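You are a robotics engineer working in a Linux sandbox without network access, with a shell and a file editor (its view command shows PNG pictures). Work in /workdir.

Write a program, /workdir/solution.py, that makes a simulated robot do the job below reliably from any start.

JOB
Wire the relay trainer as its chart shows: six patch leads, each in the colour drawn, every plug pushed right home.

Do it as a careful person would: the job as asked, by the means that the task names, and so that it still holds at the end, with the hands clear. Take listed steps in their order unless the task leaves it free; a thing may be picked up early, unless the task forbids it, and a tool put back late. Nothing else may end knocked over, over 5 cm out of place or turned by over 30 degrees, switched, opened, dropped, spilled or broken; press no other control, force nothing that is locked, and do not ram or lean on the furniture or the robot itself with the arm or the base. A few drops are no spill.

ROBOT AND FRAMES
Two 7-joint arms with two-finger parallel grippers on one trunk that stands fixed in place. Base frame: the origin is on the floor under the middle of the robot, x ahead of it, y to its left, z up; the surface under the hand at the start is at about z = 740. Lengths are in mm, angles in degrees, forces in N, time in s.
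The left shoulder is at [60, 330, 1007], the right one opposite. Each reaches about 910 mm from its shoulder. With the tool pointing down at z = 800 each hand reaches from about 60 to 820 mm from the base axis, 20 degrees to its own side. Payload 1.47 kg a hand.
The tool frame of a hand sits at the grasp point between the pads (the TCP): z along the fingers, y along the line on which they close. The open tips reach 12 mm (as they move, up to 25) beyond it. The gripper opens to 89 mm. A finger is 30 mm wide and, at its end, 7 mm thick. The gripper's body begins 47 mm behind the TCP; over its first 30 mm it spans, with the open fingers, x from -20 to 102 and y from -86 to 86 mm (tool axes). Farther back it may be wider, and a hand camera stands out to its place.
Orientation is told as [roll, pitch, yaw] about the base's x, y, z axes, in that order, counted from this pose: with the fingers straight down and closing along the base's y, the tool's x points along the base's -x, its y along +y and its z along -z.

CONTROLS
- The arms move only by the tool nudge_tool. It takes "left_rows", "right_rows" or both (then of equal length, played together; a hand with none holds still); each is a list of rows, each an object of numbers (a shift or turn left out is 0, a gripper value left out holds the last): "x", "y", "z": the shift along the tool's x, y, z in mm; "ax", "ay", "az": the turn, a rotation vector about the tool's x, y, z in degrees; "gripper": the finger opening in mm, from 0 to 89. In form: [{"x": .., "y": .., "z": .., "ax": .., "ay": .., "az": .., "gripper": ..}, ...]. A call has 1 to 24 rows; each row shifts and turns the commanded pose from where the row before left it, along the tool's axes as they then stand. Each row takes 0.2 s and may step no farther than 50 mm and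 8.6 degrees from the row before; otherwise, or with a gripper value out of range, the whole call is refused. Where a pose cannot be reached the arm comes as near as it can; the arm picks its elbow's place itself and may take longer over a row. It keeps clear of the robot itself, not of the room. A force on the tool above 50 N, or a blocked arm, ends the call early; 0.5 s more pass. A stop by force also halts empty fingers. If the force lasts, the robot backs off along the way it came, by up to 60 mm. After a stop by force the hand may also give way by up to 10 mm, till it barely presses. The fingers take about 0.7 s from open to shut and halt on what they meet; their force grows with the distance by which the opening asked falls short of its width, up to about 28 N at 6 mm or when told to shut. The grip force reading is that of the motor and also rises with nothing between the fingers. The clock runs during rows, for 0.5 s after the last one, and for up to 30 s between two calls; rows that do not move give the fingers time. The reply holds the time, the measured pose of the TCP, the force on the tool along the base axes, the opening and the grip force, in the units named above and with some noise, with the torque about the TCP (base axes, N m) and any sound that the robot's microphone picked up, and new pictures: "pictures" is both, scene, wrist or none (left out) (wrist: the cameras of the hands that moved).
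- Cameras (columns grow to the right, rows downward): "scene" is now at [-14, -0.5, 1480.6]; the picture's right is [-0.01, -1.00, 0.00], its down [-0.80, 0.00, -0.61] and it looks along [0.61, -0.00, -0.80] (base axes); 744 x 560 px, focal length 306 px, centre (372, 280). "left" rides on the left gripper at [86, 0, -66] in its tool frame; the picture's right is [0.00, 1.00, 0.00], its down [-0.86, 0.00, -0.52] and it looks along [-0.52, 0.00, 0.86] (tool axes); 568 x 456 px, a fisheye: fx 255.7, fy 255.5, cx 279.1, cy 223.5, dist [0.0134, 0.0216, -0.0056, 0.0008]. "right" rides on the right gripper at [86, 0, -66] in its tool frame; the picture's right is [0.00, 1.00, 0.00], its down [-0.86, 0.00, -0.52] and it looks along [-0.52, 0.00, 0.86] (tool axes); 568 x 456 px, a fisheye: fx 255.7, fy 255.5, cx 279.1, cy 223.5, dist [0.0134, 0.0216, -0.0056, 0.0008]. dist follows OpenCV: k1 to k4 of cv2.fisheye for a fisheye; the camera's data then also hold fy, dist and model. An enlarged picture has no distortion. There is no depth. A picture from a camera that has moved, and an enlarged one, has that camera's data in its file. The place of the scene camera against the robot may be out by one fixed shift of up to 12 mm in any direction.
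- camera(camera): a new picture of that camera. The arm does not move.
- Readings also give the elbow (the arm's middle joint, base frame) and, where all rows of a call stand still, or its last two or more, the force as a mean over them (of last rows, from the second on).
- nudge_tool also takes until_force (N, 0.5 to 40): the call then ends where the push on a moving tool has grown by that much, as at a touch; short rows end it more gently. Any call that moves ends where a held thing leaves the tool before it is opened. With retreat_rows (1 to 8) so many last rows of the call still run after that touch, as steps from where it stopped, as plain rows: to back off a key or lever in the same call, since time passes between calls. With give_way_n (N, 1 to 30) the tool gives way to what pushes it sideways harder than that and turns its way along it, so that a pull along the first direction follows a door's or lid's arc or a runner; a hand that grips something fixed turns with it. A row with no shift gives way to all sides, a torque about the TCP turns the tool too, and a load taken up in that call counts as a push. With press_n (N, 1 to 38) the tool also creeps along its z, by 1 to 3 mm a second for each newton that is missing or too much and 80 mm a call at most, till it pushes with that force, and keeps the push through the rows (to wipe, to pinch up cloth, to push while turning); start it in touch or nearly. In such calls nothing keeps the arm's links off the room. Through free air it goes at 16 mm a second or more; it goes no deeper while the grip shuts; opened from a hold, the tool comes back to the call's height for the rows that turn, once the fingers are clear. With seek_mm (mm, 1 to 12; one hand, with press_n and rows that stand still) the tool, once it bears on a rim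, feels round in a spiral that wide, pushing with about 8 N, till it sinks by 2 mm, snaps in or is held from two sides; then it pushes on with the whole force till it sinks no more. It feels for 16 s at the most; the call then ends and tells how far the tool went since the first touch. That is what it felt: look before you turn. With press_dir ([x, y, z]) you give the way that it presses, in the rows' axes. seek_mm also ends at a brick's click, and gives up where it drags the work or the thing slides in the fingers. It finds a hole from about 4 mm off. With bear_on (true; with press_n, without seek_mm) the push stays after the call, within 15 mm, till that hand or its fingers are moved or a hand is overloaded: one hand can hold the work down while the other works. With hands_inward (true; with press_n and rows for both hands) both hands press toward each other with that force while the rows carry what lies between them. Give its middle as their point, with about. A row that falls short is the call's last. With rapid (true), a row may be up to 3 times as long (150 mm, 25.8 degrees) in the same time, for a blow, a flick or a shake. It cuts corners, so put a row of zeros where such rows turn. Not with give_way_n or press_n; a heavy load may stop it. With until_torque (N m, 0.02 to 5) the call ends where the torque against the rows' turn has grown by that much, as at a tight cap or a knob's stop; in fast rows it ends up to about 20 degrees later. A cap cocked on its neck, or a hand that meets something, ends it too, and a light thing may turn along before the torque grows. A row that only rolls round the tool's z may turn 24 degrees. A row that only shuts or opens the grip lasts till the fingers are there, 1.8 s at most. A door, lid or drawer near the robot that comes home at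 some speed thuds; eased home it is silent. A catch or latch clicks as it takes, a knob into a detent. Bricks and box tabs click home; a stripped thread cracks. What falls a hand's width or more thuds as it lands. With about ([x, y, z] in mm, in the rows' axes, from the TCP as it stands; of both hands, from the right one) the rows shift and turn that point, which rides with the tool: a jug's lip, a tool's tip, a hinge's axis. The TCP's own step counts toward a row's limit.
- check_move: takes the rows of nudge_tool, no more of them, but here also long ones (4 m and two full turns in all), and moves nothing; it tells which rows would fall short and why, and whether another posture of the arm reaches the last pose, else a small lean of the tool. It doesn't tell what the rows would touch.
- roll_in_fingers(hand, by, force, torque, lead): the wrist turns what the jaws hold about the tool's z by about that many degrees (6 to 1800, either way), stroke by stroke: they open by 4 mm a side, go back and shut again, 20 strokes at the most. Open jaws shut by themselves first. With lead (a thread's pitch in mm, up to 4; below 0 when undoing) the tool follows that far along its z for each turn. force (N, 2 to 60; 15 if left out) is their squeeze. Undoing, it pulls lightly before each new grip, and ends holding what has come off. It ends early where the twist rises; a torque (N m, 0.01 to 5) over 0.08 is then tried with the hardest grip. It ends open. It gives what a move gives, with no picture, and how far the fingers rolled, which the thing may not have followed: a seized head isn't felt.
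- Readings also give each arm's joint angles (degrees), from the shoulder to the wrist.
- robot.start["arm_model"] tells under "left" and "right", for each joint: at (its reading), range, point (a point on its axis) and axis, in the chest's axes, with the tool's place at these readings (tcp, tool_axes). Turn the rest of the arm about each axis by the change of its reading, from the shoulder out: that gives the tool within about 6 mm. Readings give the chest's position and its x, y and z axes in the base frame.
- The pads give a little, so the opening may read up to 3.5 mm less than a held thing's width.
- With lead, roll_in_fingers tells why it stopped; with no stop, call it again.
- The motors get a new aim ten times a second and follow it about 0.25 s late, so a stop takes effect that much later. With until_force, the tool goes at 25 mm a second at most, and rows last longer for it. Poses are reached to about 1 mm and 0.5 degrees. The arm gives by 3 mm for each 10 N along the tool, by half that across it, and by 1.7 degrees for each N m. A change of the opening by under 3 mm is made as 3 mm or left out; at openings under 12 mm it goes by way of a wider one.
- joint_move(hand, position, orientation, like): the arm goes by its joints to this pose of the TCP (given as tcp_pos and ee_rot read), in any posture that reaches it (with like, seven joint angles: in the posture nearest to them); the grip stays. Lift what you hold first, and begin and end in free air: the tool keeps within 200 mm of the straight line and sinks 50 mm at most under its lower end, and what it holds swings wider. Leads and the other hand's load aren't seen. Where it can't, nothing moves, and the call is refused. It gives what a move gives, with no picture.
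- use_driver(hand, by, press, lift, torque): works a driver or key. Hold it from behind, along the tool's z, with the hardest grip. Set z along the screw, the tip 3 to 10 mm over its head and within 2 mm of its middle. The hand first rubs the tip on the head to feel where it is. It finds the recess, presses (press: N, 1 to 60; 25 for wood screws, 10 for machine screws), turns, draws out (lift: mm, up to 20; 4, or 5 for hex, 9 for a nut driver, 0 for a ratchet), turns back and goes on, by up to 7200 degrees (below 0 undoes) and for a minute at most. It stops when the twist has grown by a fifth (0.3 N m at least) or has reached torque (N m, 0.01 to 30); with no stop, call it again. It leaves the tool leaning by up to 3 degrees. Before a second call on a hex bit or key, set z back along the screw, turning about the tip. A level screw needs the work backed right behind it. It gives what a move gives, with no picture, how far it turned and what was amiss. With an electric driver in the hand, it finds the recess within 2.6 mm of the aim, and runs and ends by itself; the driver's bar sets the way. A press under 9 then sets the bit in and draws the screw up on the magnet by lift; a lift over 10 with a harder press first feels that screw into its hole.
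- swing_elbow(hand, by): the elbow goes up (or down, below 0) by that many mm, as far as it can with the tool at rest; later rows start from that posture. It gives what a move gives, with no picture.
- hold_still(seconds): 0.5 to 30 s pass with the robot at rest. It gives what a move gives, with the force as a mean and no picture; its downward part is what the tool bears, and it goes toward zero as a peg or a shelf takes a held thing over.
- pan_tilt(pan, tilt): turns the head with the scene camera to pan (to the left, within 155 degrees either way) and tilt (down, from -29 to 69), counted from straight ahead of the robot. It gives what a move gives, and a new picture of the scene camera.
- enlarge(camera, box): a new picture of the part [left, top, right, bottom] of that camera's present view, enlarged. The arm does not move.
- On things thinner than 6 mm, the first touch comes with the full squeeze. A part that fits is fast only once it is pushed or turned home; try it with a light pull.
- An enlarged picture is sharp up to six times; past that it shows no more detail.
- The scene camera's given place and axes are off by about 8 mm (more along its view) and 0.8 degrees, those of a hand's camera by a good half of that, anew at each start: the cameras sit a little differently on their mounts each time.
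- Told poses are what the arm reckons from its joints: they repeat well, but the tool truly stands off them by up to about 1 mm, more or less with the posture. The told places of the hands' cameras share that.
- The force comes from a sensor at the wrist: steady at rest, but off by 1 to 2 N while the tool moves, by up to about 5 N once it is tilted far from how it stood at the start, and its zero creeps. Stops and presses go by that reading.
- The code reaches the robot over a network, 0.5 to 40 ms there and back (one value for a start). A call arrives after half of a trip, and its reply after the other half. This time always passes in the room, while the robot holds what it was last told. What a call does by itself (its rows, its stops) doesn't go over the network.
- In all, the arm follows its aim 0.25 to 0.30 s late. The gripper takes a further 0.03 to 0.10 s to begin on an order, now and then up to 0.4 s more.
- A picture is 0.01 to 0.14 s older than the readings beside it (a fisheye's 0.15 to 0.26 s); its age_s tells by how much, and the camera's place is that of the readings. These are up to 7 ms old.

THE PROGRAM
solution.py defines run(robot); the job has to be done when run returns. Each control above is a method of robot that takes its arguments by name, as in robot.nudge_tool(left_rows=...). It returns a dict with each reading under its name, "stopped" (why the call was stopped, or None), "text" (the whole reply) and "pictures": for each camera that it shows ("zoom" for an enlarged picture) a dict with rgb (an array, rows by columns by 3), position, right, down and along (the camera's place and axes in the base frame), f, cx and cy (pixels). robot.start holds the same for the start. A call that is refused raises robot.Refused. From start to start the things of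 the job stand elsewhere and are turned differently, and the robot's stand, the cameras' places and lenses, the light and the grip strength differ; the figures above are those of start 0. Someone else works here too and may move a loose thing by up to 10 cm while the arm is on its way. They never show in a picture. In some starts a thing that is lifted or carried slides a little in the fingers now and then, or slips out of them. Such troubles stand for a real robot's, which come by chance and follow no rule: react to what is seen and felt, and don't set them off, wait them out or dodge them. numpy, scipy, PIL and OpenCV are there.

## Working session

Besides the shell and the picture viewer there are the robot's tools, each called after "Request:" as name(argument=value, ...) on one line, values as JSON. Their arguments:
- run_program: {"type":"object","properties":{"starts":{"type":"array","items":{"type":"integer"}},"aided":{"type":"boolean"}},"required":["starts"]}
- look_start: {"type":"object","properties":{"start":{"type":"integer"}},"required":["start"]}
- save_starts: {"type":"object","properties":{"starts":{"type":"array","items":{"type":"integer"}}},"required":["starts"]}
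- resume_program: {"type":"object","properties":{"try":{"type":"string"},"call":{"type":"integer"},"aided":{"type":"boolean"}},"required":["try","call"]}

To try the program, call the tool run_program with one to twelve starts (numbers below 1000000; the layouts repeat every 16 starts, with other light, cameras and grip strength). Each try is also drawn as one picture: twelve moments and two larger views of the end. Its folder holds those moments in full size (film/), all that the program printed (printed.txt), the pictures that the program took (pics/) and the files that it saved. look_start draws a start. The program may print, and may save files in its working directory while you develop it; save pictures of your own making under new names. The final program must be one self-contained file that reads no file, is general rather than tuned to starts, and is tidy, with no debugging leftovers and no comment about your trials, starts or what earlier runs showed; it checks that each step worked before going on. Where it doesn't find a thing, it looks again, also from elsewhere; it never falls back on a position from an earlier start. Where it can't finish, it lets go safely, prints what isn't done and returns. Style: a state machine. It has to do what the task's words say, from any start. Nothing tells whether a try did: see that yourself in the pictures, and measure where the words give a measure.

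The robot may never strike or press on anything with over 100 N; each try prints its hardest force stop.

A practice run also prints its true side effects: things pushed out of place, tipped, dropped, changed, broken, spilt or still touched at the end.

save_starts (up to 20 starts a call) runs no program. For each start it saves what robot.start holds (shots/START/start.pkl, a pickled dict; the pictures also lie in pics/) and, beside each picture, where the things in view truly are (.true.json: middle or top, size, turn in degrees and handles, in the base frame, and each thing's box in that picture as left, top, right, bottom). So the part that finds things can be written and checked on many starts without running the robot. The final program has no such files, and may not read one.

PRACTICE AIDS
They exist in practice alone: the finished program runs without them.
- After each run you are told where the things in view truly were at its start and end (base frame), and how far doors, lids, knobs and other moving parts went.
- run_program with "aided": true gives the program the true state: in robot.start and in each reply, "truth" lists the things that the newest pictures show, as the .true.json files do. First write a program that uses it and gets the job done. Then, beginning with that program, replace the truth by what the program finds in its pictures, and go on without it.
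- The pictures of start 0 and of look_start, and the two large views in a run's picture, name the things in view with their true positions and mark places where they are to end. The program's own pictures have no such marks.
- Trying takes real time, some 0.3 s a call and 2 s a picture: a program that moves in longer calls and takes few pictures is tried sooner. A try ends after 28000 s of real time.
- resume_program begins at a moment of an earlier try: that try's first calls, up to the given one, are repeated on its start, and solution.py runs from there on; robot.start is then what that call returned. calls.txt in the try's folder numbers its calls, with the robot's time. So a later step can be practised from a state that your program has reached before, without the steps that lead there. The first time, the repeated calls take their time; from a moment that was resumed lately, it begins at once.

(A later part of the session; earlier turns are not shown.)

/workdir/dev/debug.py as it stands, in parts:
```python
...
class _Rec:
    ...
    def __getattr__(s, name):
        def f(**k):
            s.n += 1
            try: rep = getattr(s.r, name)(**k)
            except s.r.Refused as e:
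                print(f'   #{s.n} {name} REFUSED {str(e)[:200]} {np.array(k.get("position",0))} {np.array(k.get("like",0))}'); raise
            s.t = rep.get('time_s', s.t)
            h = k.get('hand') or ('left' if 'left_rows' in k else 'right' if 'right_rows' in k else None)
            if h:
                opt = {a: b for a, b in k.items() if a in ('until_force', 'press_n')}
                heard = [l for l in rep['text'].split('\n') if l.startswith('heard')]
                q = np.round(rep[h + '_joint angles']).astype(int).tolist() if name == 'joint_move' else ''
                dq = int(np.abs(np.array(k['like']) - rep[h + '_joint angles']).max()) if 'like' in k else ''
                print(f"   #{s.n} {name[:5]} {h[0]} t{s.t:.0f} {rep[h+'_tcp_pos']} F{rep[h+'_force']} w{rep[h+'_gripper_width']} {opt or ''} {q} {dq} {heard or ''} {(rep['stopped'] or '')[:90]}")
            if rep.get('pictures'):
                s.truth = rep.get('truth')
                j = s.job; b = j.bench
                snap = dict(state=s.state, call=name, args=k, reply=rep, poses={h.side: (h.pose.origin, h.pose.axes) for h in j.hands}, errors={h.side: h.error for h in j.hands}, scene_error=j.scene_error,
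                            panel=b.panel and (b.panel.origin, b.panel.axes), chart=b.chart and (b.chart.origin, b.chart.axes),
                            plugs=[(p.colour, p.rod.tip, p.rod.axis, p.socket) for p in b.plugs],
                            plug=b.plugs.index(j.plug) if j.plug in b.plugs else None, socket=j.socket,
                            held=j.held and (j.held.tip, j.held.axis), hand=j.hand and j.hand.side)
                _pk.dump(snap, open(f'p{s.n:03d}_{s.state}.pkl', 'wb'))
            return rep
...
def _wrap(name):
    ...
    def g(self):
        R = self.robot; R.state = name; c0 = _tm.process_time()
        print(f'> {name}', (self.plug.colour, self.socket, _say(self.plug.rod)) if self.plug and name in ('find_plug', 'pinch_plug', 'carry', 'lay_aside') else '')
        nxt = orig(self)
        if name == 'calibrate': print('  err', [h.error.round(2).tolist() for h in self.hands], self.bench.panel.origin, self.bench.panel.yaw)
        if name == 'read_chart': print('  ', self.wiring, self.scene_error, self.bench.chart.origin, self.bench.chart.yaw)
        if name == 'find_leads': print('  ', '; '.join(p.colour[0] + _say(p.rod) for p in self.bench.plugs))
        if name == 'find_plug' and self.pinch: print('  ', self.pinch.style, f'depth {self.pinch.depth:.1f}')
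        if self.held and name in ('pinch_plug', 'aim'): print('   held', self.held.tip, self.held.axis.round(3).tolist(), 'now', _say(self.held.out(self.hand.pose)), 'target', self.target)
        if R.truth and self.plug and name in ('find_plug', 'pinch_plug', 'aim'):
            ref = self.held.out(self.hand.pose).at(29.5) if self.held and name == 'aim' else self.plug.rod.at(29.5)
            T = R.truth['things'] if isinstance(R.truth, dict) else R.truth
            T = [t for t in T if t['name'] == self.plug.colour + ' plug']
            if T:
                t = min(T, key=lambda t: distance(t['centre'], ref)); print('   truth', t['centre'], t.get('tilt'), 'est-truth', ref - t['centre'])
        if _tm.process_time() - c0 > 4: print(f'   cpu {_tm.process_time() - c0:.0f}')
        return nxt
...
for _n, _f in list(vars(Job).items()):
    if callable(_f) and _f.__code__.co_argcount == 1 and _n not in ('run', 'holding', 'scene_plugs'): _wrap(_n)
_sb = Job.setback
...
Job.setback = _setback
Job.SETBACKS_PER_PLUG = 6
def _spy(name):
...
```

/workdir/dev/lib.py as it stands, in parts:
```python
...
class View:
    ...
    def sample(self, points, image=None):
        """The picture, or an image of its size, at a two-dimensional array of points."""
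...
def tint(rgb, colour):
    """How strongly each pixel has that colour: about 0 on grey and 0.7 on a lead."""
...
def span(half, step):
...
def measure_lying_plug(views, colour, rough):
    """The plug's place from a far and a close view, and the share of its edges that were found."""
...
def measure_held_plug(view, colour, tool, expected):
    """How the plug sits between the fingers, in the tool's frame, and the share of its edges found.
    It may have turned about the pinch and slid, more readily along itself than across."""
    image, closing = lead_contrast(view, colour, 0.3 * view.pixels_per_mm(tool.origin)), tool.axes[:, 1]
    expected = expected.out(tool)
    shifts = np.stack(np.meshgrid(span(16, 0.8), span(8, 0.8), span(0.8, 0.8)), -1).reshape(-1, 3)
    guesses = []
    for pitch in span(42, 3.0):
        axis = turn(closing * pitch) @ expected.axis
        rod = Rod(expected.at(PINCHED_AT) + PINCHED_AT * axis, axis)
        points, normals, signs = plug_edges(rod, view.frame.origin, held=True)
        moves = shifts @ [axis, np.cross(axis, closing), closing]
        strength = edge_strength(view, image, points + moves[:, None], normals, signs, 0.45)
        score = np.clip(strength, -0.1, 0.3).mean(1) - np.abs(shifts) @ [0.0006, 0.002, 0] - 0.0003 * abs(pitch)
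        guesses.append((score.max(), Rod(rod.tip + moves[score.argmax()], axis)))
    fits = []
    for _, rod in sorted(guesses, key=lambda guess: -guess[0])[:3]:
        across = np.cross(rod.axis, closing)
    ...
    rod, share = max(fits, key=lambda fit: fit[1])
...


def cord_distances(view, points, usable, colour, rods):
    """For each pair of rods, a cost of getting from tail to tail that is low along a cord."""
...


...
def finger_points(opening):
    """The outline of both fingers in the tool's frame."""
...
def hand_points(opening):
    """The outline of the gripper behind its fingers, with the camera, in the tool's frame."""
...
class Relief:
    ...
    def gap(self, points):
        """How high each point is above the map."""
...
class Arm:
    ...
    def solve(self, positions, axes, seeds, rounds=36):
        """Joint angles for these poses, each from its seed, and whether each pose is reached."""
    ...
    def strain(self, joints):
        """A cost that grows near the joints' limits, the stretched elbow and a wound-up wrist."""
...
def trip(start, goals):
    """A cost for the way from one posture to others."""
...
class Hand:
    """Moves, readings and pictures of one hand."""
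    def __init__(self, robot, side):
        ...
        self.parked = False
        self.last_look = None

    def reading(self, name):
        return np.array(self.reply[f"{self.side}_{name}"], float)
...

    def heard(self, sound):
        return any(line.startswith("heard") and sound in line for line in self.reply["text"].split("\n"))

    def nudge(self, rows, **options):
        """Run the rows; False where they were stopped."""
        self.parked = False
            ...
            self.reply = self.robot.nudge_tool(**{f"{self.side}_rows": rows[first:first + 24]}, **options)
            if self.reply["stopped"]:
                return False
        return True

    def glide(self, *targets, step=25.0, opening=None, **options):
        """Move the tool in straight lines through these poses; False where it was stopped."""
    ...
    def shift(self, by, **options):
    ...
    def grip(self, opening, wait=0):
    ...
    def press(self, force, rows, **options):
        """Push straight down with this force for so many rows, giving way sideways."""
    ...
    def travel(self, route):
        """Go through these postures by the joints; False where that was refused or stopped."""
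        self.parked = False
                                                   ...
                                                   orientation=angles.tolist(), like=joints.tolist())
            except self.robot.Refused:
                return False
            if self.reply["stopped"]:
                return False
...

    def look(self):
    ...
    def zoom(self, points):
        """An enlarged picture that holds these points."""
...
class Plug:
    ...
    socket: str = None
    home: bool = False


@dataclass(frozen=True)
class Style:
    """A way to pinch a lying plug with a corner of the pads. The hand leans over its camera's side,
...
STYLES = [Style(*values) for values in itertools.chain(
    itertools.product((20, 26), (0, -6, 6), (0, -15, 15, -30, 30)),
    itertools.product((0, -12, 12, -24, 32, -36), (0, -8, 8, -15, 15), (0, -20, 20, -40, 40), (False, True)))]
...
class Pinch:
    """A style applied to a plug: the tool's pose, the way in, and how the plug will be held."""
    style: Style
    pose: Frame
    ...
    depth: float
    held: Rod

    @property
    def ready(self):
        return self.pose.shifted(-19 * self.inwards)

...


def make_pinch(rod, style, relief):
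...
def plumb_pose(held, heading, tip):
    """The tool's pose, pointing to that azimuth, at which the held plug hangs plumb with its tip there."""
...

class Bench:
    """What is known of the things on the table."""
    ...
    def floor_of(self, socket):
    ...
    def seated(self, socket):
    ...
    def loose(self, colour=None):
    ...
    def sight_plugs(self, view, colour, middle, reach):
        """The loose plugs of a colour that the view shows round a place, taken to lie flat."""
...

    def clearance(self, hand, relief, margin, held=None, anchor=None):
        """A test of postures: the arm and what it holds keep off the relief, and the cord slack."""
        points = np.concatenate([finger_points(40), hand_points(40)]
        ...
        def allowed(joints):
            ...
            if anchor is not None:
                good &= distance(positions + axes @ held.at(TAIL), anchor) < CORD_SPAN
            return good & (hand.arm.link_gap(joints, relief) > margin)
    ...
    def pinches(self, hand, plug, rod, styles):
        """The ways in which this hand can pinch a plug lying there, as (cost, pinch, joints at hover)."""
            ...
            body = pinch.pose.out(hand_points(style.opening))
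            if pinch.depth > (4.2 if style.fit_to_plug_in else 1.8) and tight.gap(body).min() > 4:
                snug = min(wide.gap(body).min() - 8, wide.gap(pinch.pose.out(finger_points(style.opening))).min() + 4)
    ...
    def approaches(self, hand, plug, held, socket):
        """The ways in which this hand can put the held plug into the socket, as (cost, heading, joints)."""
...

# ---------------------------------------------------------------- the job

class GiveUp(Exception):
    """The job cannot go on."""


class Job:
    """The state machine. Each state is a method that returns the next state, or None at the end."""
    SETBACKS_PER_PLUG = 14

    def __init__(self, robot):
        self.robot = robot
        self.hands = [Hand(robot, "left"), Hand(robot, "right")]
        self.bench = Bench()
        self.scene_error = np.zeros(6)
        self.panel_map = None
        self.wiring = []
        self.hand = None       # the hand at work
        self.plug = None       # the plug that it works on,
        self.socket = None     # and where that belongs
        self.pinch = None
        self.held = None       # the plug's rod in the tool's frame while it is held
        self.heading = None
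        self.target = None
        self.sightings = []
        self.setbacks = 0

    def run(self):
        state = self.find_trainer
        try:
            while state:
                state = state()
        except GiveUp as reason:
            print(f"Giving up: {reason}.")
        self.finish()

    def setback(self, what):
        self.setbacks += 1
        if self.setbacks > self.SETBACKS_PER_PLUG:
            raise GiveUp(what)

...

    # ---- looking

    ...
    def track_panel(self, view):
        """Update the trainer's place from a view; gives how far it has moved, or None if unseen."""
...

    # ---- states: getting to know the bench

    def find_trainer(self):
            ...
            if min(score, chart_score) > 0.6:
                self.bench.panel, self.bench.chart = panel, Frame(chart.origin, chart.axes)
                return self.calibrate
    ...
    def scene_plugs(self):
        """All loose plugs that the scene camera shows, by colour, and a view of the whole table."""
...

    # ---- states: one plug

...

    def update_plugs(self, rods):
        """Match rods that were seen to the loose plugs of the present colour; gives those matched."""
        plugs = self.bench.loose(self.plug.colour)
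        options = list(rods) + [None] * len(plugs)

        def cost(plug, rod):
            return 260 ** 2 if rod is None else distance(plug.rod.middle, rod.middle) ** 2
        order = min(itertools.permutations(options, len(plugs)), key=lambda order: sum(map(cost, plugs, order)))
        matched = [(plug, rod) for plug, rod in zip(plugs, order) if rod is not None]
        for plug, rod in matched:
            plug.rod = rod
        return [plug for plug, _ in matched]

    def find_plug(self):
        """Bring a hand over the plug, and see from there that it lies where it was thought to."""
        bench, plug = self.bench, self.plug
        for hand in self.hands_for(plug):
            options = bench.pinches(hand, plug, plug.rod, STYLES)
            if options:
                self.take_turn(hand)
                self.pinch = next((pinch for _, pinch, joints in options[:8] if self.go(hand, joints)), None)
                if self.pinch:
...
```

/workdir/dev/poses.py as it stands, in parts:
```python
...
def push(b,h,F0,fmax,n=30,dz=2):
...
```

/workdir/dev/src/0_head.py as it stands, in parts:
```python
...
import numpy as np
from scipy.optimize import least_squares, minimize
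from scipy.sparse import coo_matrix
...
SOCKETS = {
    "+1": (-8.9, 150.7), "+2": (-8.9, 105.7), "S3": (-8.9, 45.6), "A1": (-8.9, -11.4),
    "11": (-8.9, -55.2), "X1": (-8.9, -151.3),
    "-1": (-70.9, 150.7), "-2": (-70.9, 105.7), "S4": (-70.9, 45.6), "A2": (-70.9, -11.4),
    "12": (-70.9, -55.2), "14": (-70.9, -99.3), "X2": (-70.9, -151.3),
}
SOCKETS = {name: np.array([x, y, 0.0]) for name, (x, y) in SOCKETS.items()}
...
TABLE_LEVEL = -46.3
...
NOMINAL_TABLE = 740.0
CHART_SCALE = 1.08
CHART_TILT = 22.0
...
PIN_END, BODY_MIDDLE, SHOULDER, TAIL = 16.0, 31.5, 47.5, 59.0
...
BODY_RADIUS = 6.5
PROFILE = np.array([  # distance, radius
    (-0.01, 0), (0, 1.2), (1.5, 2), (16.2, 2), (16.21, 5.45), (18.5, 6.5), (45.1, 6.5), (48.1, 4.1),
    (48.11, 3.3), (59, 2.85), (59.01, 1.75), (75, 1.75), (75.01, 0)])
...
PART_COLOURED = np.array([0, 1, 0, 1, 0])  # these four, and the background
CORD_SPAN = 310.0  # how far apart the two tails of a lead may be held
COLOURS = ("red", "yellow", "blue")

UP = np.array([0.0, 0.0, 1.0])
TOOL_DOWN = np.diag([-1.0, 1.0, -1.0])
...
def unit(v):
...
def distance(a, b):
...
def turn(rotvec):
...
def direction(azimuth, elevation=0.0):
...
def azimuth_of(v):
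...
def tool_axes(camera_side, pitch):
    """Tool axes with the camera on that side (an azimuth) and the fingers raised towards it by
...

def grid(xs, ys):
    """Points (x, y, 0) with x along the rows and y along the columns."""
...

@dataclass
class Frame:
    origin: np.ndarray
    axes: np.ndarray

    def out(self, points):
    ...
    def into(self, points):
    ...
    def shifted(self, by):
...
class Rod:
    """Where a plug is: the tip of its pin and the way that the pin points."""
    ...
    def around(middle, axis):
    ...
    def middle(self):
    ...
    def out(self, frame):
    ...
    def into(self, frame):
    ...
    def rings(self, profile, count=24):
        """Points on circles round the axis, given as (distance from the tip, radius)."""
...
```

View /workdir/v/m.png

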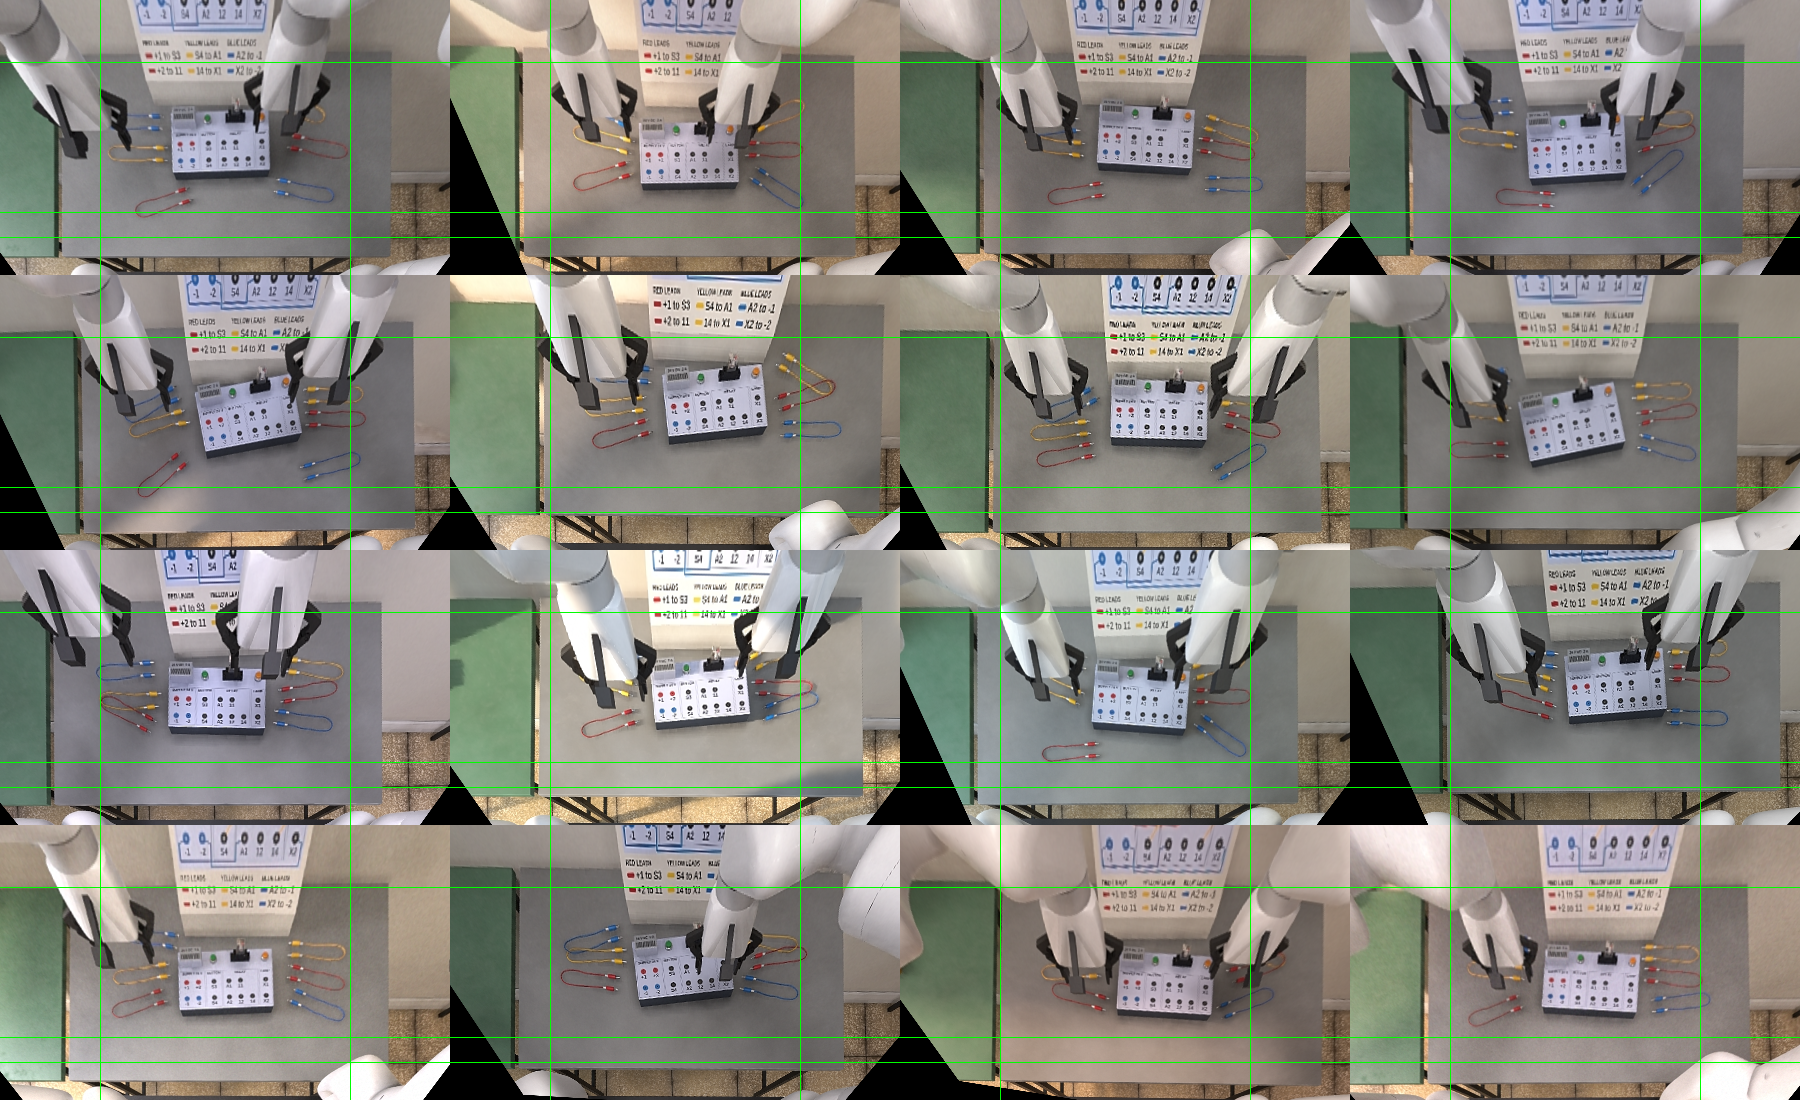

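```bash
cd /workdir/dev; cp -r src src_014; python3 - <<'E'
import re
def sub(f,a,b,n=1):
    s=open(f).read(); assert s.count(a)>=1,(f,a); open(f,'w').write(s.replace(a,b,n))
sub('src/0_head.py','from scipy.optimize import least_squares, minimize','from scipy.optimize import least_squares')
sub('src/0_head.py','''def grid(xs, ys):''','''def lattice(*ticks):
    """All combinations of these values, one to a row."""
    return np.stack(np.meshgrid(*ticks, indexing="ij"), -1).reshape(-1, len(ticks))


def grid(xs, ys):''')
sub('src/2_plugs.py','np.stack(np.meshgrid(span(16, 0.8), span(8, 0.8), span(0.8, 0.8)), -1).reshape(-1, 3)','lattice(span(16, 0.8), span(8, 0.8), span(0.8, 0.8))')
sub('src/2_plugs.py','''def cord_distances(''','''def trace_cord(views, colour, rod, step=5.0, count=30):
    """Follow the cord from the rod's tail, along the smooth curve that the views agree on best.
    Gives points a step apart, and for each the number of views that show the cord there."""
    images = [cv2.GaussianBlur(np.minimum(tint(view.rgb, colour), 0.5), (0, 0), 1.0) for view in views]

    def seen_at(points):
        return np.array([view.sample(points, image) for view, image in zip(views, images)])

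    bends = lattice(*[span(0.3, 0.15)] * 3)
    paths = (rod.at(TAIL + 3) + lattice(span(9, 1.5), span(9, 1.5), np.arange(-4, 26, 1.5)))[:, None]
    headings, scores = np.tile(-rod.axis, (len(paths), 1)), seen_at(paths).sum(0)[:, 0]
    for _ in range(count):
        cells = np.rint(np.c_[paths[:, -1], 5 * headings])[np.argsort(-scores)]
        keep = np.argsort(-scores)[np.sort(np.unique(cells, axis=0, return_index=True)[1])[:300]]
        ways = unit(headings[keep, None] + bends)
        points = paths[keep, -1:] + step * ways
        scores = (scores[keep, None] + seen_at(points).sum(0)
                  - 1.5 * distance(ways, headings[keep, None]) ** 2).ravel()
        paths = np.concatenate([np.repeat(paths[keep], len(bends), axis=0), points.reshape(-1, 1, 3)], 1)
        headings = ways.reshape(-1, 3)
    path = paths[np.argmax(scores)]
    return path, (seen_at(path[None])[:, 0] > 0.22).sum(0)


def cord_distances(''')
sub('src/5_hand.py','''        self.last_look = None
''','''        self.last_look = None
        self.sounds = ""
''')
sub('src/5_hand.py','''    def heard(self, sound):
        return any(line.startswith("heard") and sound in line for line in self.reply["text"].split("\\n"))

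''','')
sub('src/5_hand.py','''            if self.reply["stopped"]:
                return False
        return True

    def glide''','''            self.sounds += "".join(line for line in self.reply["text"].split("\\n") if line.startswith("heard"))
            if self.reply["stopped"]:
                return False
        return True

    def glide''')
sub('src/5_hand.py','''        """Go through these postures by the joints; False where that was refused or stopped."""''','''        """Go through these postures by the joints, or by rows along the same way where that is
        refused. False where it was stopped."""''')
sub('src/5_hand.py','''            except self.robot.Refused:
                return False
            if self.reply["stopped"]:''','''            except self.robot.Refused:
                self.glide(*map(self.arm.pose, np.linspace(self.joints, joints, 9)[1:]))
            if self.reply["stopped"] or distance(self.pose.origin, pose.origin) > 20:''')
sub('src/6_plan.py','''    home: bool = False
''','''    home: bool = False
    disturbed: bool = False  # it may have moved since it was last seen
    put_off: int = 0
''')
sub('src/6_plan.py','''    """A style applied to a plug: the tool's pose, the way in, and how the plug will be held."""''','''    """A style applied to a plug: the tool's pose, the way in, and how the plug will be held.
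    Applied to a cord, the real plug lies `overhang` ahead of the held one."""''')
sub('src/6_plan.py','''    held: Rod

''','''    held: Rod
    overhang: float = 0.0

''')
sub('src/6_plan.py','''    def clearance(self, hand, relief, margin, held=None, anchor=None):
        """A test of postures: the arm and what it holds keep off the relief, and the cord slack."""''','''    def clearance(self, hand, relief, margin, held=None, anchor=None, leash=np.inf):
        """A test of postures: the arm and what it holds keep off the relief, and the held plug's
        tail stays within `leash` of the anchor."""''')
sub('src/6_plan.py','anchor) < CORD_SPAN','anchor) < leash')
sub('src/6_plan.py','if pinch.depth > (4.2 if style.fit_to_plug_in else 1.8)','if pinch.depth > (4.2 if style.fit_to_plug_in else 1.5)')
open('src/6_plan.py','a').write('''
    def lookouts(self, point, aside):
        """Poses from which the hand camera, `aside` of a point, has it in the free half of its picture."""
        return [Frame(np.r_[(point + aside - 70 * direction(side))[:2], self.table + height], tool_axes(side, 10))
                for height in (165, 230) for side in range(0, 360, 45)]

    def resting_places(self, plug, socket, now):
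        """Open places for a plug, the best first. Its cord, coming from the socket, would turn
        it with the pin pointing away."""
        goal, crowded = self.floor_of(socket), self.relief(25, arcs=True, without=[plug])
        options = []
        for x, y, azimuth in lattice(range(-280, 81, 30), range(-360, 361, 30), range(0, 360, 30)):
            rod = Rod.around(self.panel.out([x, y, TABLE_LEVEL + BODY_RADIUS]), direction(azimuth))
            if (rod.middle[0] > NEAREST_PLACE and distance(rod.at(TAIL), goal) < SLACK_SPAN
                    and crowded.gap(rod.at(np.arange(-5.0, 90, 10))).min() > 0):
                from_trainer = np.hypot(max(abs(x) - 110, 0), max(abs(y) - 180, 0))
                options.append((distance(rod.middle, now.middle) / 200 + (1 - rod.axis @ now.axis) / 2
                                + 1 - rod.axis @ unit((rod.middle - goal) * [1, 1, 0])
                                + max(0, 150 - from_trainer) / 40 + max(0, rod.middle[0] - 680) / 25, rod))
        return [rod for _, rod in sorted(options, key=lambda option: option[0])]
''')
sub('src/6_plan.py','''class Bench:''','''def lying_pose(held, rod):
    """The tool's pose at which the held plug lies about as the rod does, with the fingers no lower."""
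    lean = np.clip(np.degrees(np.arctan(held.axis[2] / -held.axis[0])), -40, 28)
    axes = tool_axes(0, -lean)
    axes = turn(UP * (azimuth_of(rod.axis) - azimuth_of(axes @ held.axis))) @ axes
    pose = Frame(rod.middle - axes @ held.middle, axes)
    lowest = pose.out(np.concatenate([finger_points(13), held.rings(PROFILE[1:10])]))[:, 2].min()
    return pose.shifted((rod.middle[2] - BODY_RADIUS - lowest) * UP)


class Bench:''')
sub('src/0_head.py','''CORD_SPAN = 310.0  # how far apart the two tails of a lead may be held
''','''CORD_SPAN = 310.0   # how far apart the two tails of a lead may be held,
SLACK_SPAN = 245.0  # and how far before one drags the other
''')
sub('src/0_head.py','''CHART_SCALE''','''NEAREST_PLACE = 370.0  # nothing is laid down nearer to the robot
CHART_SCALE''')

s=open('src/7_job.py').read()
head=s[:s.index('    # ---- looking')]
mid=s[s.index('    # ---- looking'):s.index('    # ---- states: one plug')]
head='''
# ---------------------------------------------------------------- the job

class Stuck(Exception):
    """What is being tried keeps failing."""


class Job:
    """The state machine. Each state is a method that returns the next state, or None at the end."""
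    SETBACKS = 14  # so many are borne before a plug is put off,
    ROUNDS = 2     # and so often it is taken up

    def __init__(self, robot):
        self.robot = robot
        self.hands = [Hand(robot, "left"), Hand(robot, "right")]
        self.bench = Bench()
        self.scene_error = np.zeros(6)
        self.panel_map = None
        self.wiring = []
        self.hand = None       # the hand at work,
        self.plug = None       # the plug that it works on,
        self.socket = None     # and where that belongs
        self.pinch = None
        self.held = None       # the plug's rod in the tool's frame while it is held
        self.heading = None    # the azimuth to which the fingers point at the socket
        self.target = None     # the mouth of the socket's bore
        self.setbacks = 0
        self.fumbles = 0       # failed pinches since the plug was last laid anew

    def run(self):
        state = self.find_trainer
        while state:
            try:
                state = state()
            except Stuck as reason:
                print(f"Stuck: {reason}.")
                state = self.put_off if self.plug and state != self.put_off else None
        self.finish()

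    def setback(self, what):
        self.setbacks += 1
        if self.setbacks > self.SETBACKS:
            raise Stuck(what)

    # ---- moving about

    def go(self, hand, joints):
        """Take the arm to a posture, clear of everything, and a held plug no farther from its mate
        than need be. False where there is no way."""
        held, anchor, leashes = self.held if hand is self.hand else None, None, (np.inf, np.inf)
        if held:
            mate = self.plug.mate
            anchor = mate.rod.at(TAIL)
            need = max(distance(pose.out(held.at(TAIL)), anchor) for pose in (hand.pose, hand.arm.pose(joints)))
            leashes = (max(SLACK_SPAN - self.pinch.overhang, need + 15),
                       max(CORD_SPAN - self.pinch.overhang, need + 5) if mate.socket else np.inf)
        for margin, leash in (14, leashes[0]), (14, leashes[1]), (6, leashes[1]):
            relief = self.bench.relief(margin, arcs=margin > 10, without=[self.plug] if held else [])
            allowed = self.bench.clearance(hand, relief, margin / 2, held, anchor, leash)
            route = hand.arm.route(hand.joints, joints, allowed, stray=70 if held else 150)
            if route:
                return hand.travel(route)
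        return False

    def go_to(self, hand, *poses):
        """Take the tool to the most convenient of these poses that is in free air."""
        joints, index = hand.arm.postures(poses, hand.joints)
        if not len(joints):
            return False
        free = self.bench.clearance(hand, self.bench.relief(10, arcs=True), 5)(joints)
        costs = hand.arm.strain(joints) + trip(hand.joints, joints) + index / 16
        return any(self.go(hand, posture) for posture in joints[free][np.argsort(costs[free])[:6]])

    def park(self, hand):
        if not hand.parked:
            pose = Frame(np.array([380.0, hand.sign * 600, 1000]), tool_axes(0, 0))
            if not self.go_to(hand, pose):
                hand.shift(60 * UP, until_force=10)
                if not self.go_to(hand, pose):
                    raise Stuck(f"the {hand.side} arm cannot get out of the way")
            hand.parked = True

    def take_turn(self, hand):
        for other in self.hands:
            if other is not hand:
                self.park(other)
        self.hand = hand

    def hands_for(self, plug):
        """Both hands, the one on the plug's side first."""
        y = plug.rod.middle[1] - self.bench.panel.origin[1] / 2
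        return sorted(self.hands, key=lambda hand: -hand.sign * y - 120 * (hand is self.hand))

    def go_over_plug(self, aside):
        """Bring a hand's camera over the plug and so far aside; False where neither gets there."""
        for hand in [self.hand] * (self.hand in self.hands_for(self.plug)[:1]) or self.hands_for(self.plug):
            self.take_turn(hand)
            if self.go_to(hand, *self.bench.lookouts(self.plug.rod.middle, aside)):
                return True
        return False

'''
head=head.replace("for hand in [self.hand] * (self.hand in self.hands_for(self.plug)[:1]) or self.hands_for(self.plug):","for hand in self.hands_for(self.plug):")
mid=mid.replace('GiveUp','Stuck').replace('panel, Frame(chart.origin, chart.axes)','panel, chart')
mid=mid.replace('''    # ---- states: getting to know the bench''','''    def update_plugs(self, rods):
        """Match rods that were seen to the loose plugs of the present colour. False where none
        was taken for the present plug."""
        plugs = self.bench.loose(self.plug.colour)
        options = list(rods) + [None] * len(plugs)

        def cost(plug, rod):
            return 300 ** 2 if rod is None else distance(plug.rod.middle, rod.middle) ** 2
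        order = min(itertools.permutations(options, len(plugs)), key=lambda order: sum(map(cost, plugs, order)))
        for plug, rod in zip(plugs, order):
            if rod is not None:
                plug.rod, plug.disturbed = rod, False
        return order[plugs.index(self.plug)] is not None

    def sees_plug(self):
        """Look with the hand's camera, and note where the trainer and the plugs at hand are."""
        view = self.hand.look()
        self.track_panel(view)
        return self.update_plugs(self.bench.sight_plugs(view, self.plug.colour, self.plug.rod.middle, (260, 260)))

    # ---- states: getting to know the bench''')
tail='''    # ---- states: getting hold of a plug

    def open_tasks(self):
        """The plugs that may be next, as (rank, plug, socket). A lead is finished before the next is
        begun, and the back row comes first, since the hand reaches over the front row."""
        bench, filled = self.bench, self.bench.filled()
        tasks = [((0, 0, 0), plug.mate, other) for _, *ends in self.wiring for end, other in (ends, ends[::-1])
                 for plug in bench.plugs if plug.socket == end and other not in filled]

        def way(plug, socket):
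            return distance(plug.rod.middle, bench.floor_of(socket))

        for colour in COLOURS:
            links = [ends for own, *ends in self.wiring if own == colour and set(ends).isdisjoint(filled)]
            leads = [plug for plug in bench.loose(colour)
                     if not plug.mate.socket and tuple(plug.rod.middle) < tuple(plug.mate.rod.middle)]
            order = min(itertools.permutations(leads, len(links)), key=lambda order: sum(
                way(plug, end) ** 2 for plug, ends in zip(order, links) for end in ends))
            for lead, ends in zip(order, links):
                for plug in lead, lead.mate:
                    rank = (1, -sum(SOCKETS[end][0] for end in ends), self.hands_for(lead)[0] is not self.hand)
                    tasks.append((rank, plug, min(ends, key=lambda end: way(plug.mate, end))))
        return tasks

    def choose(self):
        tasks = [task for task in self.open_tasks() if task[1].put_off < self.ROUNDS]
        self.plug, self.setbacks, self.fumbles = None, 0, 0
        if not tasks:
            return self.inspect
        _, self.plug, self.socket = min(tasks, key=lambda task: (task[1].put_off, task[0]))
        return self.find_plug if self.plug.disturbed else self.reach_plug

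    def find_plug(self):
        """Look down on where the plug was, from outside the trainer at first and then from elsewhere."""
        outwards = azimuth_of(self.plug.rod.middle - self.bench.panel.origin)
        aside = direction(outwards + 100 * self.setbacks) * min(30 + 15 * self.setbacks, 100)
        if self.go_over_plug(aside) and self.sees_plug():
            return self.reach_plug
        self.setback(f"a {self.plug.colour} plug is not to be found")
        return self.search_plug

    def search_plug(self):
        """Look over the whole table with the scene camera."""
        for hand in self.hands:
            self.park(hand)
        found, _ = self.scene_plugs()
        self.update_plugs(found[self.plug.colour])
        return self.find_plug

    def hover_over(self, ways):
        """Bring a hand over the best pinch that it can get to. `ways` lists them for a hand."""
        options = []
        for rank, hand in enumerate(self.hands_for(self.plug)):
            if not options or options[0][0] > 10:
                options += [(cost + 3 * rank, hand, pinch, joints) for cost, pinch, joints in ways(hand)[:8]]
        for _, hand, pinch, joints in sorted(options, key=lambda option: option[0]):
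            self.take_turn(hand)
            if self.go(hand, joints):
                self.pinch = pinch
                return True
        return False

    def reach_plug(self):
        """Bring a hand over the plug, and see from there that it lies where it was thought to."""
        plug, expected = self.plug, self.plug.rod
        if self.fumbles >= 2 or not self.hover_over(lambda hand: self.bench.pinches(hand, plug, expected, STYLES)):
            return self.pinch_cord
        if not self.sees_plug():
            self.setback(f"a {plug.colour} plug is not to be found")
            return self.find_plug
        if distance(plug.rod.middle, expected.middle) > 12 or plug.rod.axis @ expected.axis < 0.98:
            self.setback(f"a {plug.colour} plug does not lie still")
            return self.reach_plug
        return self.pinch_plug

    def pinch_plug(self):
        """Measure the plug from close by and pick it up."""
        bench, hand, plug, style = self.bench, self.hand, self.plug, self.pinch.style
        far = hand.last_look[0]
        ready = make_pinch(plug.rod, style, bench.relief(1.5, without=[plug])).ready
        if hand.glide(ready.shifted(25 * UP), ready, step=18, opening=style.opening):
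            close = hand.zoom(plug.rod.rings([(-15, 25), (TAIL + 15, 25)]))
            rod, share = measure_lying_plug([far, close], plug.colour, plug.rod)
            if share > 0.5:
                plug.rod = rod
                if self.pick_up(make_pinch(rod, style, bench.relief(1.5, without=[plug]))):
                    return self.carry if style.fit_to_plug_in else self.lay_aside
        hand.glide(self.pinch.hover)
        self.fumbles += 1
        self.setback(f"a {plug.colour} plug cannot be picked up")
        return self.find_plug

    def pinch_cord(self):
        """Where the fingers cannot get at the plug, take its cord, as seen from several sides."""
        bench, plug, views = self.bench, self.plug, []
        outwards = azimuth_of(plug.rod.middle - bench.panel.origin)
        for bearing in -60, 0, 60, 180:
            if self.go_over_plug(80 * direction(outwards + bearing + 25 * self.setbacks) - 60 * plug.rod.axis):
                views.append(self.hand.look())
        self.fumbles = 0
        self.setback(f"a {plug.colour} plug cannot be got at")
        if len(views) < 3:
            return self.find_plug
        path, seen = trace_cord(views, plug.colour, plug.rod)

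        def ways(hand):
            options = []
            for at in range(5, len(path) - 2, 3):
                if seen[at - 2:at + 3].min() >= 3 and (not options or at < 18):
                    stretch = Rod.around(path[at - 1:at + 2].mean(0), unit(path[at - 2] - path[at + 2]))
                    for cost, pinch, joints in bench.pinches(hand, plug, stretch, CORD_STYLES):
                        pinch.overhang = distance(path[1:at + 1], path[:at]).sum() + TAIL - BODY_MIDDLE
                        options.append((cost - 10 + at / 4 - pinch.depth / 2, pinch, joints))
            return sorted(options, key=lambda option: option[0])

        if self.hover_over(ways):
            ready = self.pinch.ready
            if (self.hand.glide(ready.shifted(25 * UP), ready, step=18, opening=self.pinch.style.opening)
                    and self.pick_up(self.pinch)):
                return self.lay_aside
            self.hand.glide(self.pinch.hover)
        return self.find_plug

    def pick_up(self, pinch):
        """From the ready pose, feel down to the pinch, close and lift. False where nothing is held."""
        hand, self.pinch = self.hand, pinch
        self.plug.disturbed = self.plug.mate.disturbed = True
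        hand.glide(pinch.pose.shifted(-17 * pinch.inwards))
        hand.glide(pinch.pose.shifted(3 * pinch.inwards), step=3, until_force=3)
        short = (pinch.pose.origin - hand.pose.origin) @ pinch.inwards
        if short < 2.5:
            hand.grip(0, wait=2)
            if self.holding():
                self.held = Rod(pinch.held.tip + short * pinch.inwards @ pinch.pose.axes, pinch.held.axis)
                hand.shift(70 * UP, step=14)
                if self.holding():
                    return True
            self.held = None
            hand.grip(pinch.style.opening)
        return False

    def holding(self):
        least, most = (1.2, 7.5) if self.pinch.overhang else (10.5, 14.5)
        return least < self.hand.opening < most

    def lost_plug(self):
        """The plug has slipped out: open the fingers and look for it below."""
        hand, plug = self.hand, self.plug
        plug.rod = Rod.around(np.r_[hand.pose.origin[:2], self.bench.table + BODY_RADIUS], direction(0))
        self.held, plug.socket, plug.disturbed = None, None, True
        hand.grip(24, wait=1)
        hand.shift(40 * UP, until_force=10)
        self.setback(f"a {plug.colour} plug keeps slipping away")
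        return self.find_plug

    def set_down(self):
        """Put what is held on an open place, and let go. False where none can be reached."""
        bench, hand, plug, overhang = self.bench, self.hand, self.plug, self.pinch.overhang
        free = bench.relief(8, arcs=True, without=[plug])
        for rod in bench.resting_places(plug, plug.mate.socket or self.socket, self.held.out(hand.pose))[:150]:
            pose = lying_pose(self.held, Rod(rod.at(overhang), rod.axis))
            if (free.gap(pose.out(hand_points(30))).min() > 6 and free.gap(pose.out(finger_points(30))).min() > -3
                    and self.go_to(hand, pose.shifted(75 * UP))):
                break
        else:
            return False
        if self.holding():
            hand.glide(pose.shifted(14 * UP), step=16)
            hand.shift(-25 * UP, step=3, until_force=3)
        plug.rod, self.held = rod, None
        hand.grip(26, wait=1)
        hand.shift(70 * UP)
        return True

    def lay_aside(self):
        """Put the plug where it can be taken in the way that plugging in needs."""
        if not self.set_down():
            raise Stuck(f"there is no room to take a {self.plug.colour} plug anew")
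        self.fumbles = 0
        self.setback(f"a {self.plug.colour} plug cannot be taken well")
        return self.find_plug

    def put_off(self):
        """Let go of the plug that makes trouble, and turn to the others."""
        if self.held and not self.set_down():
            self.hand.shift(-200 * UP, step=5, until_force=3)
            self.held = None
            self.hand.grip(26, wait=1)
            self.hand.shift(70 * UP)
        self.plug.put_off += 1
        self.plug.disturbed = True
        return self.choose

    # ---- states: plugging in

    def carry(self):
        """Take the plug to where it hangs near its socket, with the socket in view."""
        bench, hand, plug = self.bench, self.hand, self.plug
        floor = bench.floor_of(self.socket)
        allowed = bench.clearance(hand, bench.relief(8, arcs=True, without=[plug]), 2, self.held)
        for _, self.heading, joints in bench.approaches(hand, plug, self.held, self.socket)[:8]:
            across = direction(self.heading + 90)
            across *= np.sign(across @ (plug.mate.rod.middle - floor))
            poses = [plumb_pose(self.held, self.heading, floor + 42 * across - 30 * direction(self.heading) + rise * UP)
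                     for rise in range(35, 110, 12)]
            postures, reached = hand.arm.solve(np.array([pose.origin for pose in poses]), poses[0].axes,
                                               [joints] * len(poses), rounds=10)
            postures = postures[reached & allowed(postures)]
            arrived = len(postures) and self.go(hand, postures[0])
            if not self.holding():
                return self.lost_plug
            if arrived:
                return self.aim
        return self.lay_aside

    def aim(self):
        """See where the socket is and how the plug sits in the fingers."""
        bench, hand = self.bench, self.hand
        moved = self.track_panel(hand.look())
        close = hand.zoom(self.held.out(hand.pose).rings([(-8, 16), (TAIL + 8, 16)]))
        held, share = measure_held_plug(close, self.plug.colour, hand.pose, self.held)
        if share < 0.5:
            self.setback("the plug cannot be made out between the fingers")
            return self.lay_aside
        turned, self.held = held.axis @ self.held.axis < 0.995, held
        if turned or moved is not None and moved > 10:
            self.setback("the plug or the trainer does not keep its place")
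            return self.carry
        self.target = bench.floor_of(self.socket)
        return self.start_plug

    def depth(self):
        """How far the held plug's tip is below the mouth of the bore."""
        return self.target[2] - self.held.out(self.hand.pose).tip[2]

    def plumb_over(self, along, across, rise):
        offset = along * direction(self.heading) + across * direction(self.heading + 90) + rise * UP
        return plumb_pose(self.held, self.heading, self.target + offset)

    def start_plug(self):
        """Touch the collar with the pin to learn its height, then feel for the bore and lower the pin
        into it, far enough for the plug to stand."""
        hand, hand.sounds = self.hand, ""
        hand.glide(self.plumb_over(0, 5.5, max(-self.depth(), 10)), self.plumb_over(0, 5.5, 7), step=12)
        hand.shift(-15 * UP, step=2, until_force=3)
        if abs(self.depth()) < 6.5:
            now = self.held.out(hand.pose)
            sight = now.tip - hand.pose.out(HAND_CAMERA)
            self.held = Rod(now.tip + sight * self.depth() / sight[2], now.axis).into(hand.pose)
            for along, across in PECKS:
                if not self.holding():
                    break
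                hand.glide(hand.pose.shifted((self.depth() + 3.5) * UP), self.plumb_over(along, across, 3.5))
                hand.shift(-11 * UP, step=2, until_force=3)
                if self.depth() > 0.9:
                    hand.press(9, rows=7)
                    if self.depth() > 4.5 and self.holding():
                        return self.seat_plug
        if not self.holding():
            return self.lost_plug
        hand.shift(35 * UP, step=12)
        self.setback(f"the bore of socket {self.socket} cannot be found")
        return self.carry

    def seat_plug(self):
        """Let go, close the fingers on the sleeve above the plug's shoulder, and push it home."""
        hand, plug = self.hand, self.plug
        shoulder = self.held.out(hand.pose).tip + SHOULDER * UP
        self.held, plug.socket, plug.rod = None, self.socket, self.bench.seated(self.socket)
        axes = tool_axes(self.heading, 70)
        for rise in 7, 10.5, 3.5:
            pose = Frame(shoulder + rise * UP - axes @ FINGER_EDGE, axes)
            hand.grip(24, wait=1)
            hand.glide(pose, step=12)
            hand.glide(pose)
            hand.grip(0, wait=1)
            if 4.5 < hand.opening < 10:
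                hand.press(38, rows=14)
                proud = hand.pose.out(FINGER_EDGE)[2] - plug.rod.at(SHOULDER)[2]
                plug.home = "snap" in hand.sounds
                print(f"   proud {proud:.1f} home {plug.home}")
                hand.press(2, rows=6)
                break
        hand.grip(24, wait=1)
        lifted = hand.pose.shifted(14 * UP)
        back = lifted.shifted(-36 * direction(self.heading))
        hand.glide(lifted, back, back.shifted(55 * UP), step=14)
        return self.choose

    # ---- states: the end

    def inspect(self):
        return None

    def finish(self):
        for hand in self.hands:
            try:
                self.park(hand)
            except Stuck as reason:
                print(f"Not done: {reason}.")
        done = {plug.socket for plug in self.bench.plugs if plug.home}
        if not self.wiring:
            print("Not done: no lead is plugged in.")
        for colour, *ends in self.wiring or []:
            if not done.issuperset(ends):
                print(f"Not done: the {colour} lead from {ends[0]} to {ends[1]}.")


def run(robot):
    Job(robot).run()
'''
open('src/7_job.py','w').write(head+mid+tail)
sub('src/6_plan.py','''

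@dataclass
class Pinch''','''CORD_STYLES = [Style(*values) for values in itertools.product((0, 12, -15, -30), (0, -15, 15, -30, 30),
                                                              (0, -30, 30), (False, True))]


@dataclass
class Pinch''')
sub('src/0_head.py','''UP = np.array''','''# In the tool's frame: the camera, and the place on the fingers' lower edge that pushes a plug home.
HAND_CAMERA = np.array([86.0, 0, -66])
FINGER_EDGE = np.array([-15.0, 0, 16])
# Where the pin feels for a bore: along the fingers and across them.
PECKS = [(0, 0), (-2.6, 0), (2.6, 0), (-1.3, 2.3), (1.3, -2.3), (1.3, 2.3), (-1.3, -2.3), (-5, 0), (5, 0)]

UP = np.array''')
s=open('debug.py').read()
s=s.replace("Job.SETBACKS_PER_PLUG = 6","Job.SETBACKS = 8; Job.ROUNDS = 1")
s=s.replace("('run', 'holding', 'scene_plugs')","('run', 'holding', 'scene_plugs', 'depth', 'open_tasks', 'sees_plug', 'set_down')")
s=s.replace("if self.plug and name in ('find_plug', 'pinch_plug', 'carry', 'lay_aside')","if self.plug and name in ('find_plug', 'reach_plug', 'pinch_cord', 'pinch_plug', 'lay_aside')")
s=s.replace("if name == 'find_plug' and self.pinch: print('  ', self.pinch.style, f'depth {self.pinch.depth:.1f}')","if name in ('reach_plug', 'pinch_cord') and self.pinch: print('  ', self.pinch.style, f'depth {self.pinch.depth:.1f} over {self.pinch.overhang:.0f}')")
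s=s.replace("name in ('find_plug', 'pinch_plug', 'aim'):\n            ref","name in ('find_plug', 'reach_plug', 'pinch_plug', 'aim'):\n            ref")
s=s.replace("if self.held and name in ('pinch_plug', 'aim')","if self.held and name in ('aim',)")
s=s.replace("""w{rep[h+'_gripper_width']} {opt or ''}""","""w{rep[h+'_gripper_width']} {'d%.1f' % (s.job.target[2] - s.job.held.out(Frame(np.array(rep[h+'_tcp_pos']), s.job.hand.pose.axes)).tip[2]) if s.state == 'start_plug' and s.job.held else ''} {opt or ''}""")
open('debug.py','w').write(s)
E
./build.sh debug.py; python3 -m pyflakes lib.py 2>/dev/null
cat > log.sh <<'E'
#!/bin/bash
# log.sh RUN [from] [to]
sed -e 's/stopped in row \([0-9]*\)[^:]*: the push.*/T\1/' -e "s/{'until_force': \([0-9]*\)}/uf\1/; s/{'press_n': \([0-9]*\)}/pn\1/; s/, / /g; s/  */ /g; s/nudge/n/; s/joint /j /" /workdir/runs/$1*/printed.txt | cut -c1-${W:-150} | sed -n "${2:-1},${3:-9999}p"
E
cat > brief.sh <<'E'
#!/bin/bash
for r in "$@"; do echo "=== $(basename /workdir/runs/$r*)"; /workdir/dev/log.sh $r | grep -E '^> (find_plug|reach_plug|pinch_cord|lay_aside|lost|search|put_off)|!!|proud|Stuck|Not done|REFUSED|END|Error|File|limit|blocked|heard|Style|cpu' | grep -v "heard: snap'\]" ; done
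E
chmod +x log.sh brief.sh; grep -m3 -o "stopped in row.*" ../runs/014*/printed.txt
```

```text
1751 lib.py
stopped in row 7 (left hand): the force on the tool changed by as much as was asked; the c
stopped in row 7 (left hand): the force on the tool changed by as much as was asked; the c
stopped in row 7 (left hand): the force on the tool changed by as much as was asked; the c
```

```bash
cd /workdir/dev; sed -i 's/the push\.\*/the force on the tool changed.*/' log.sh
```

```text
(no output)
```

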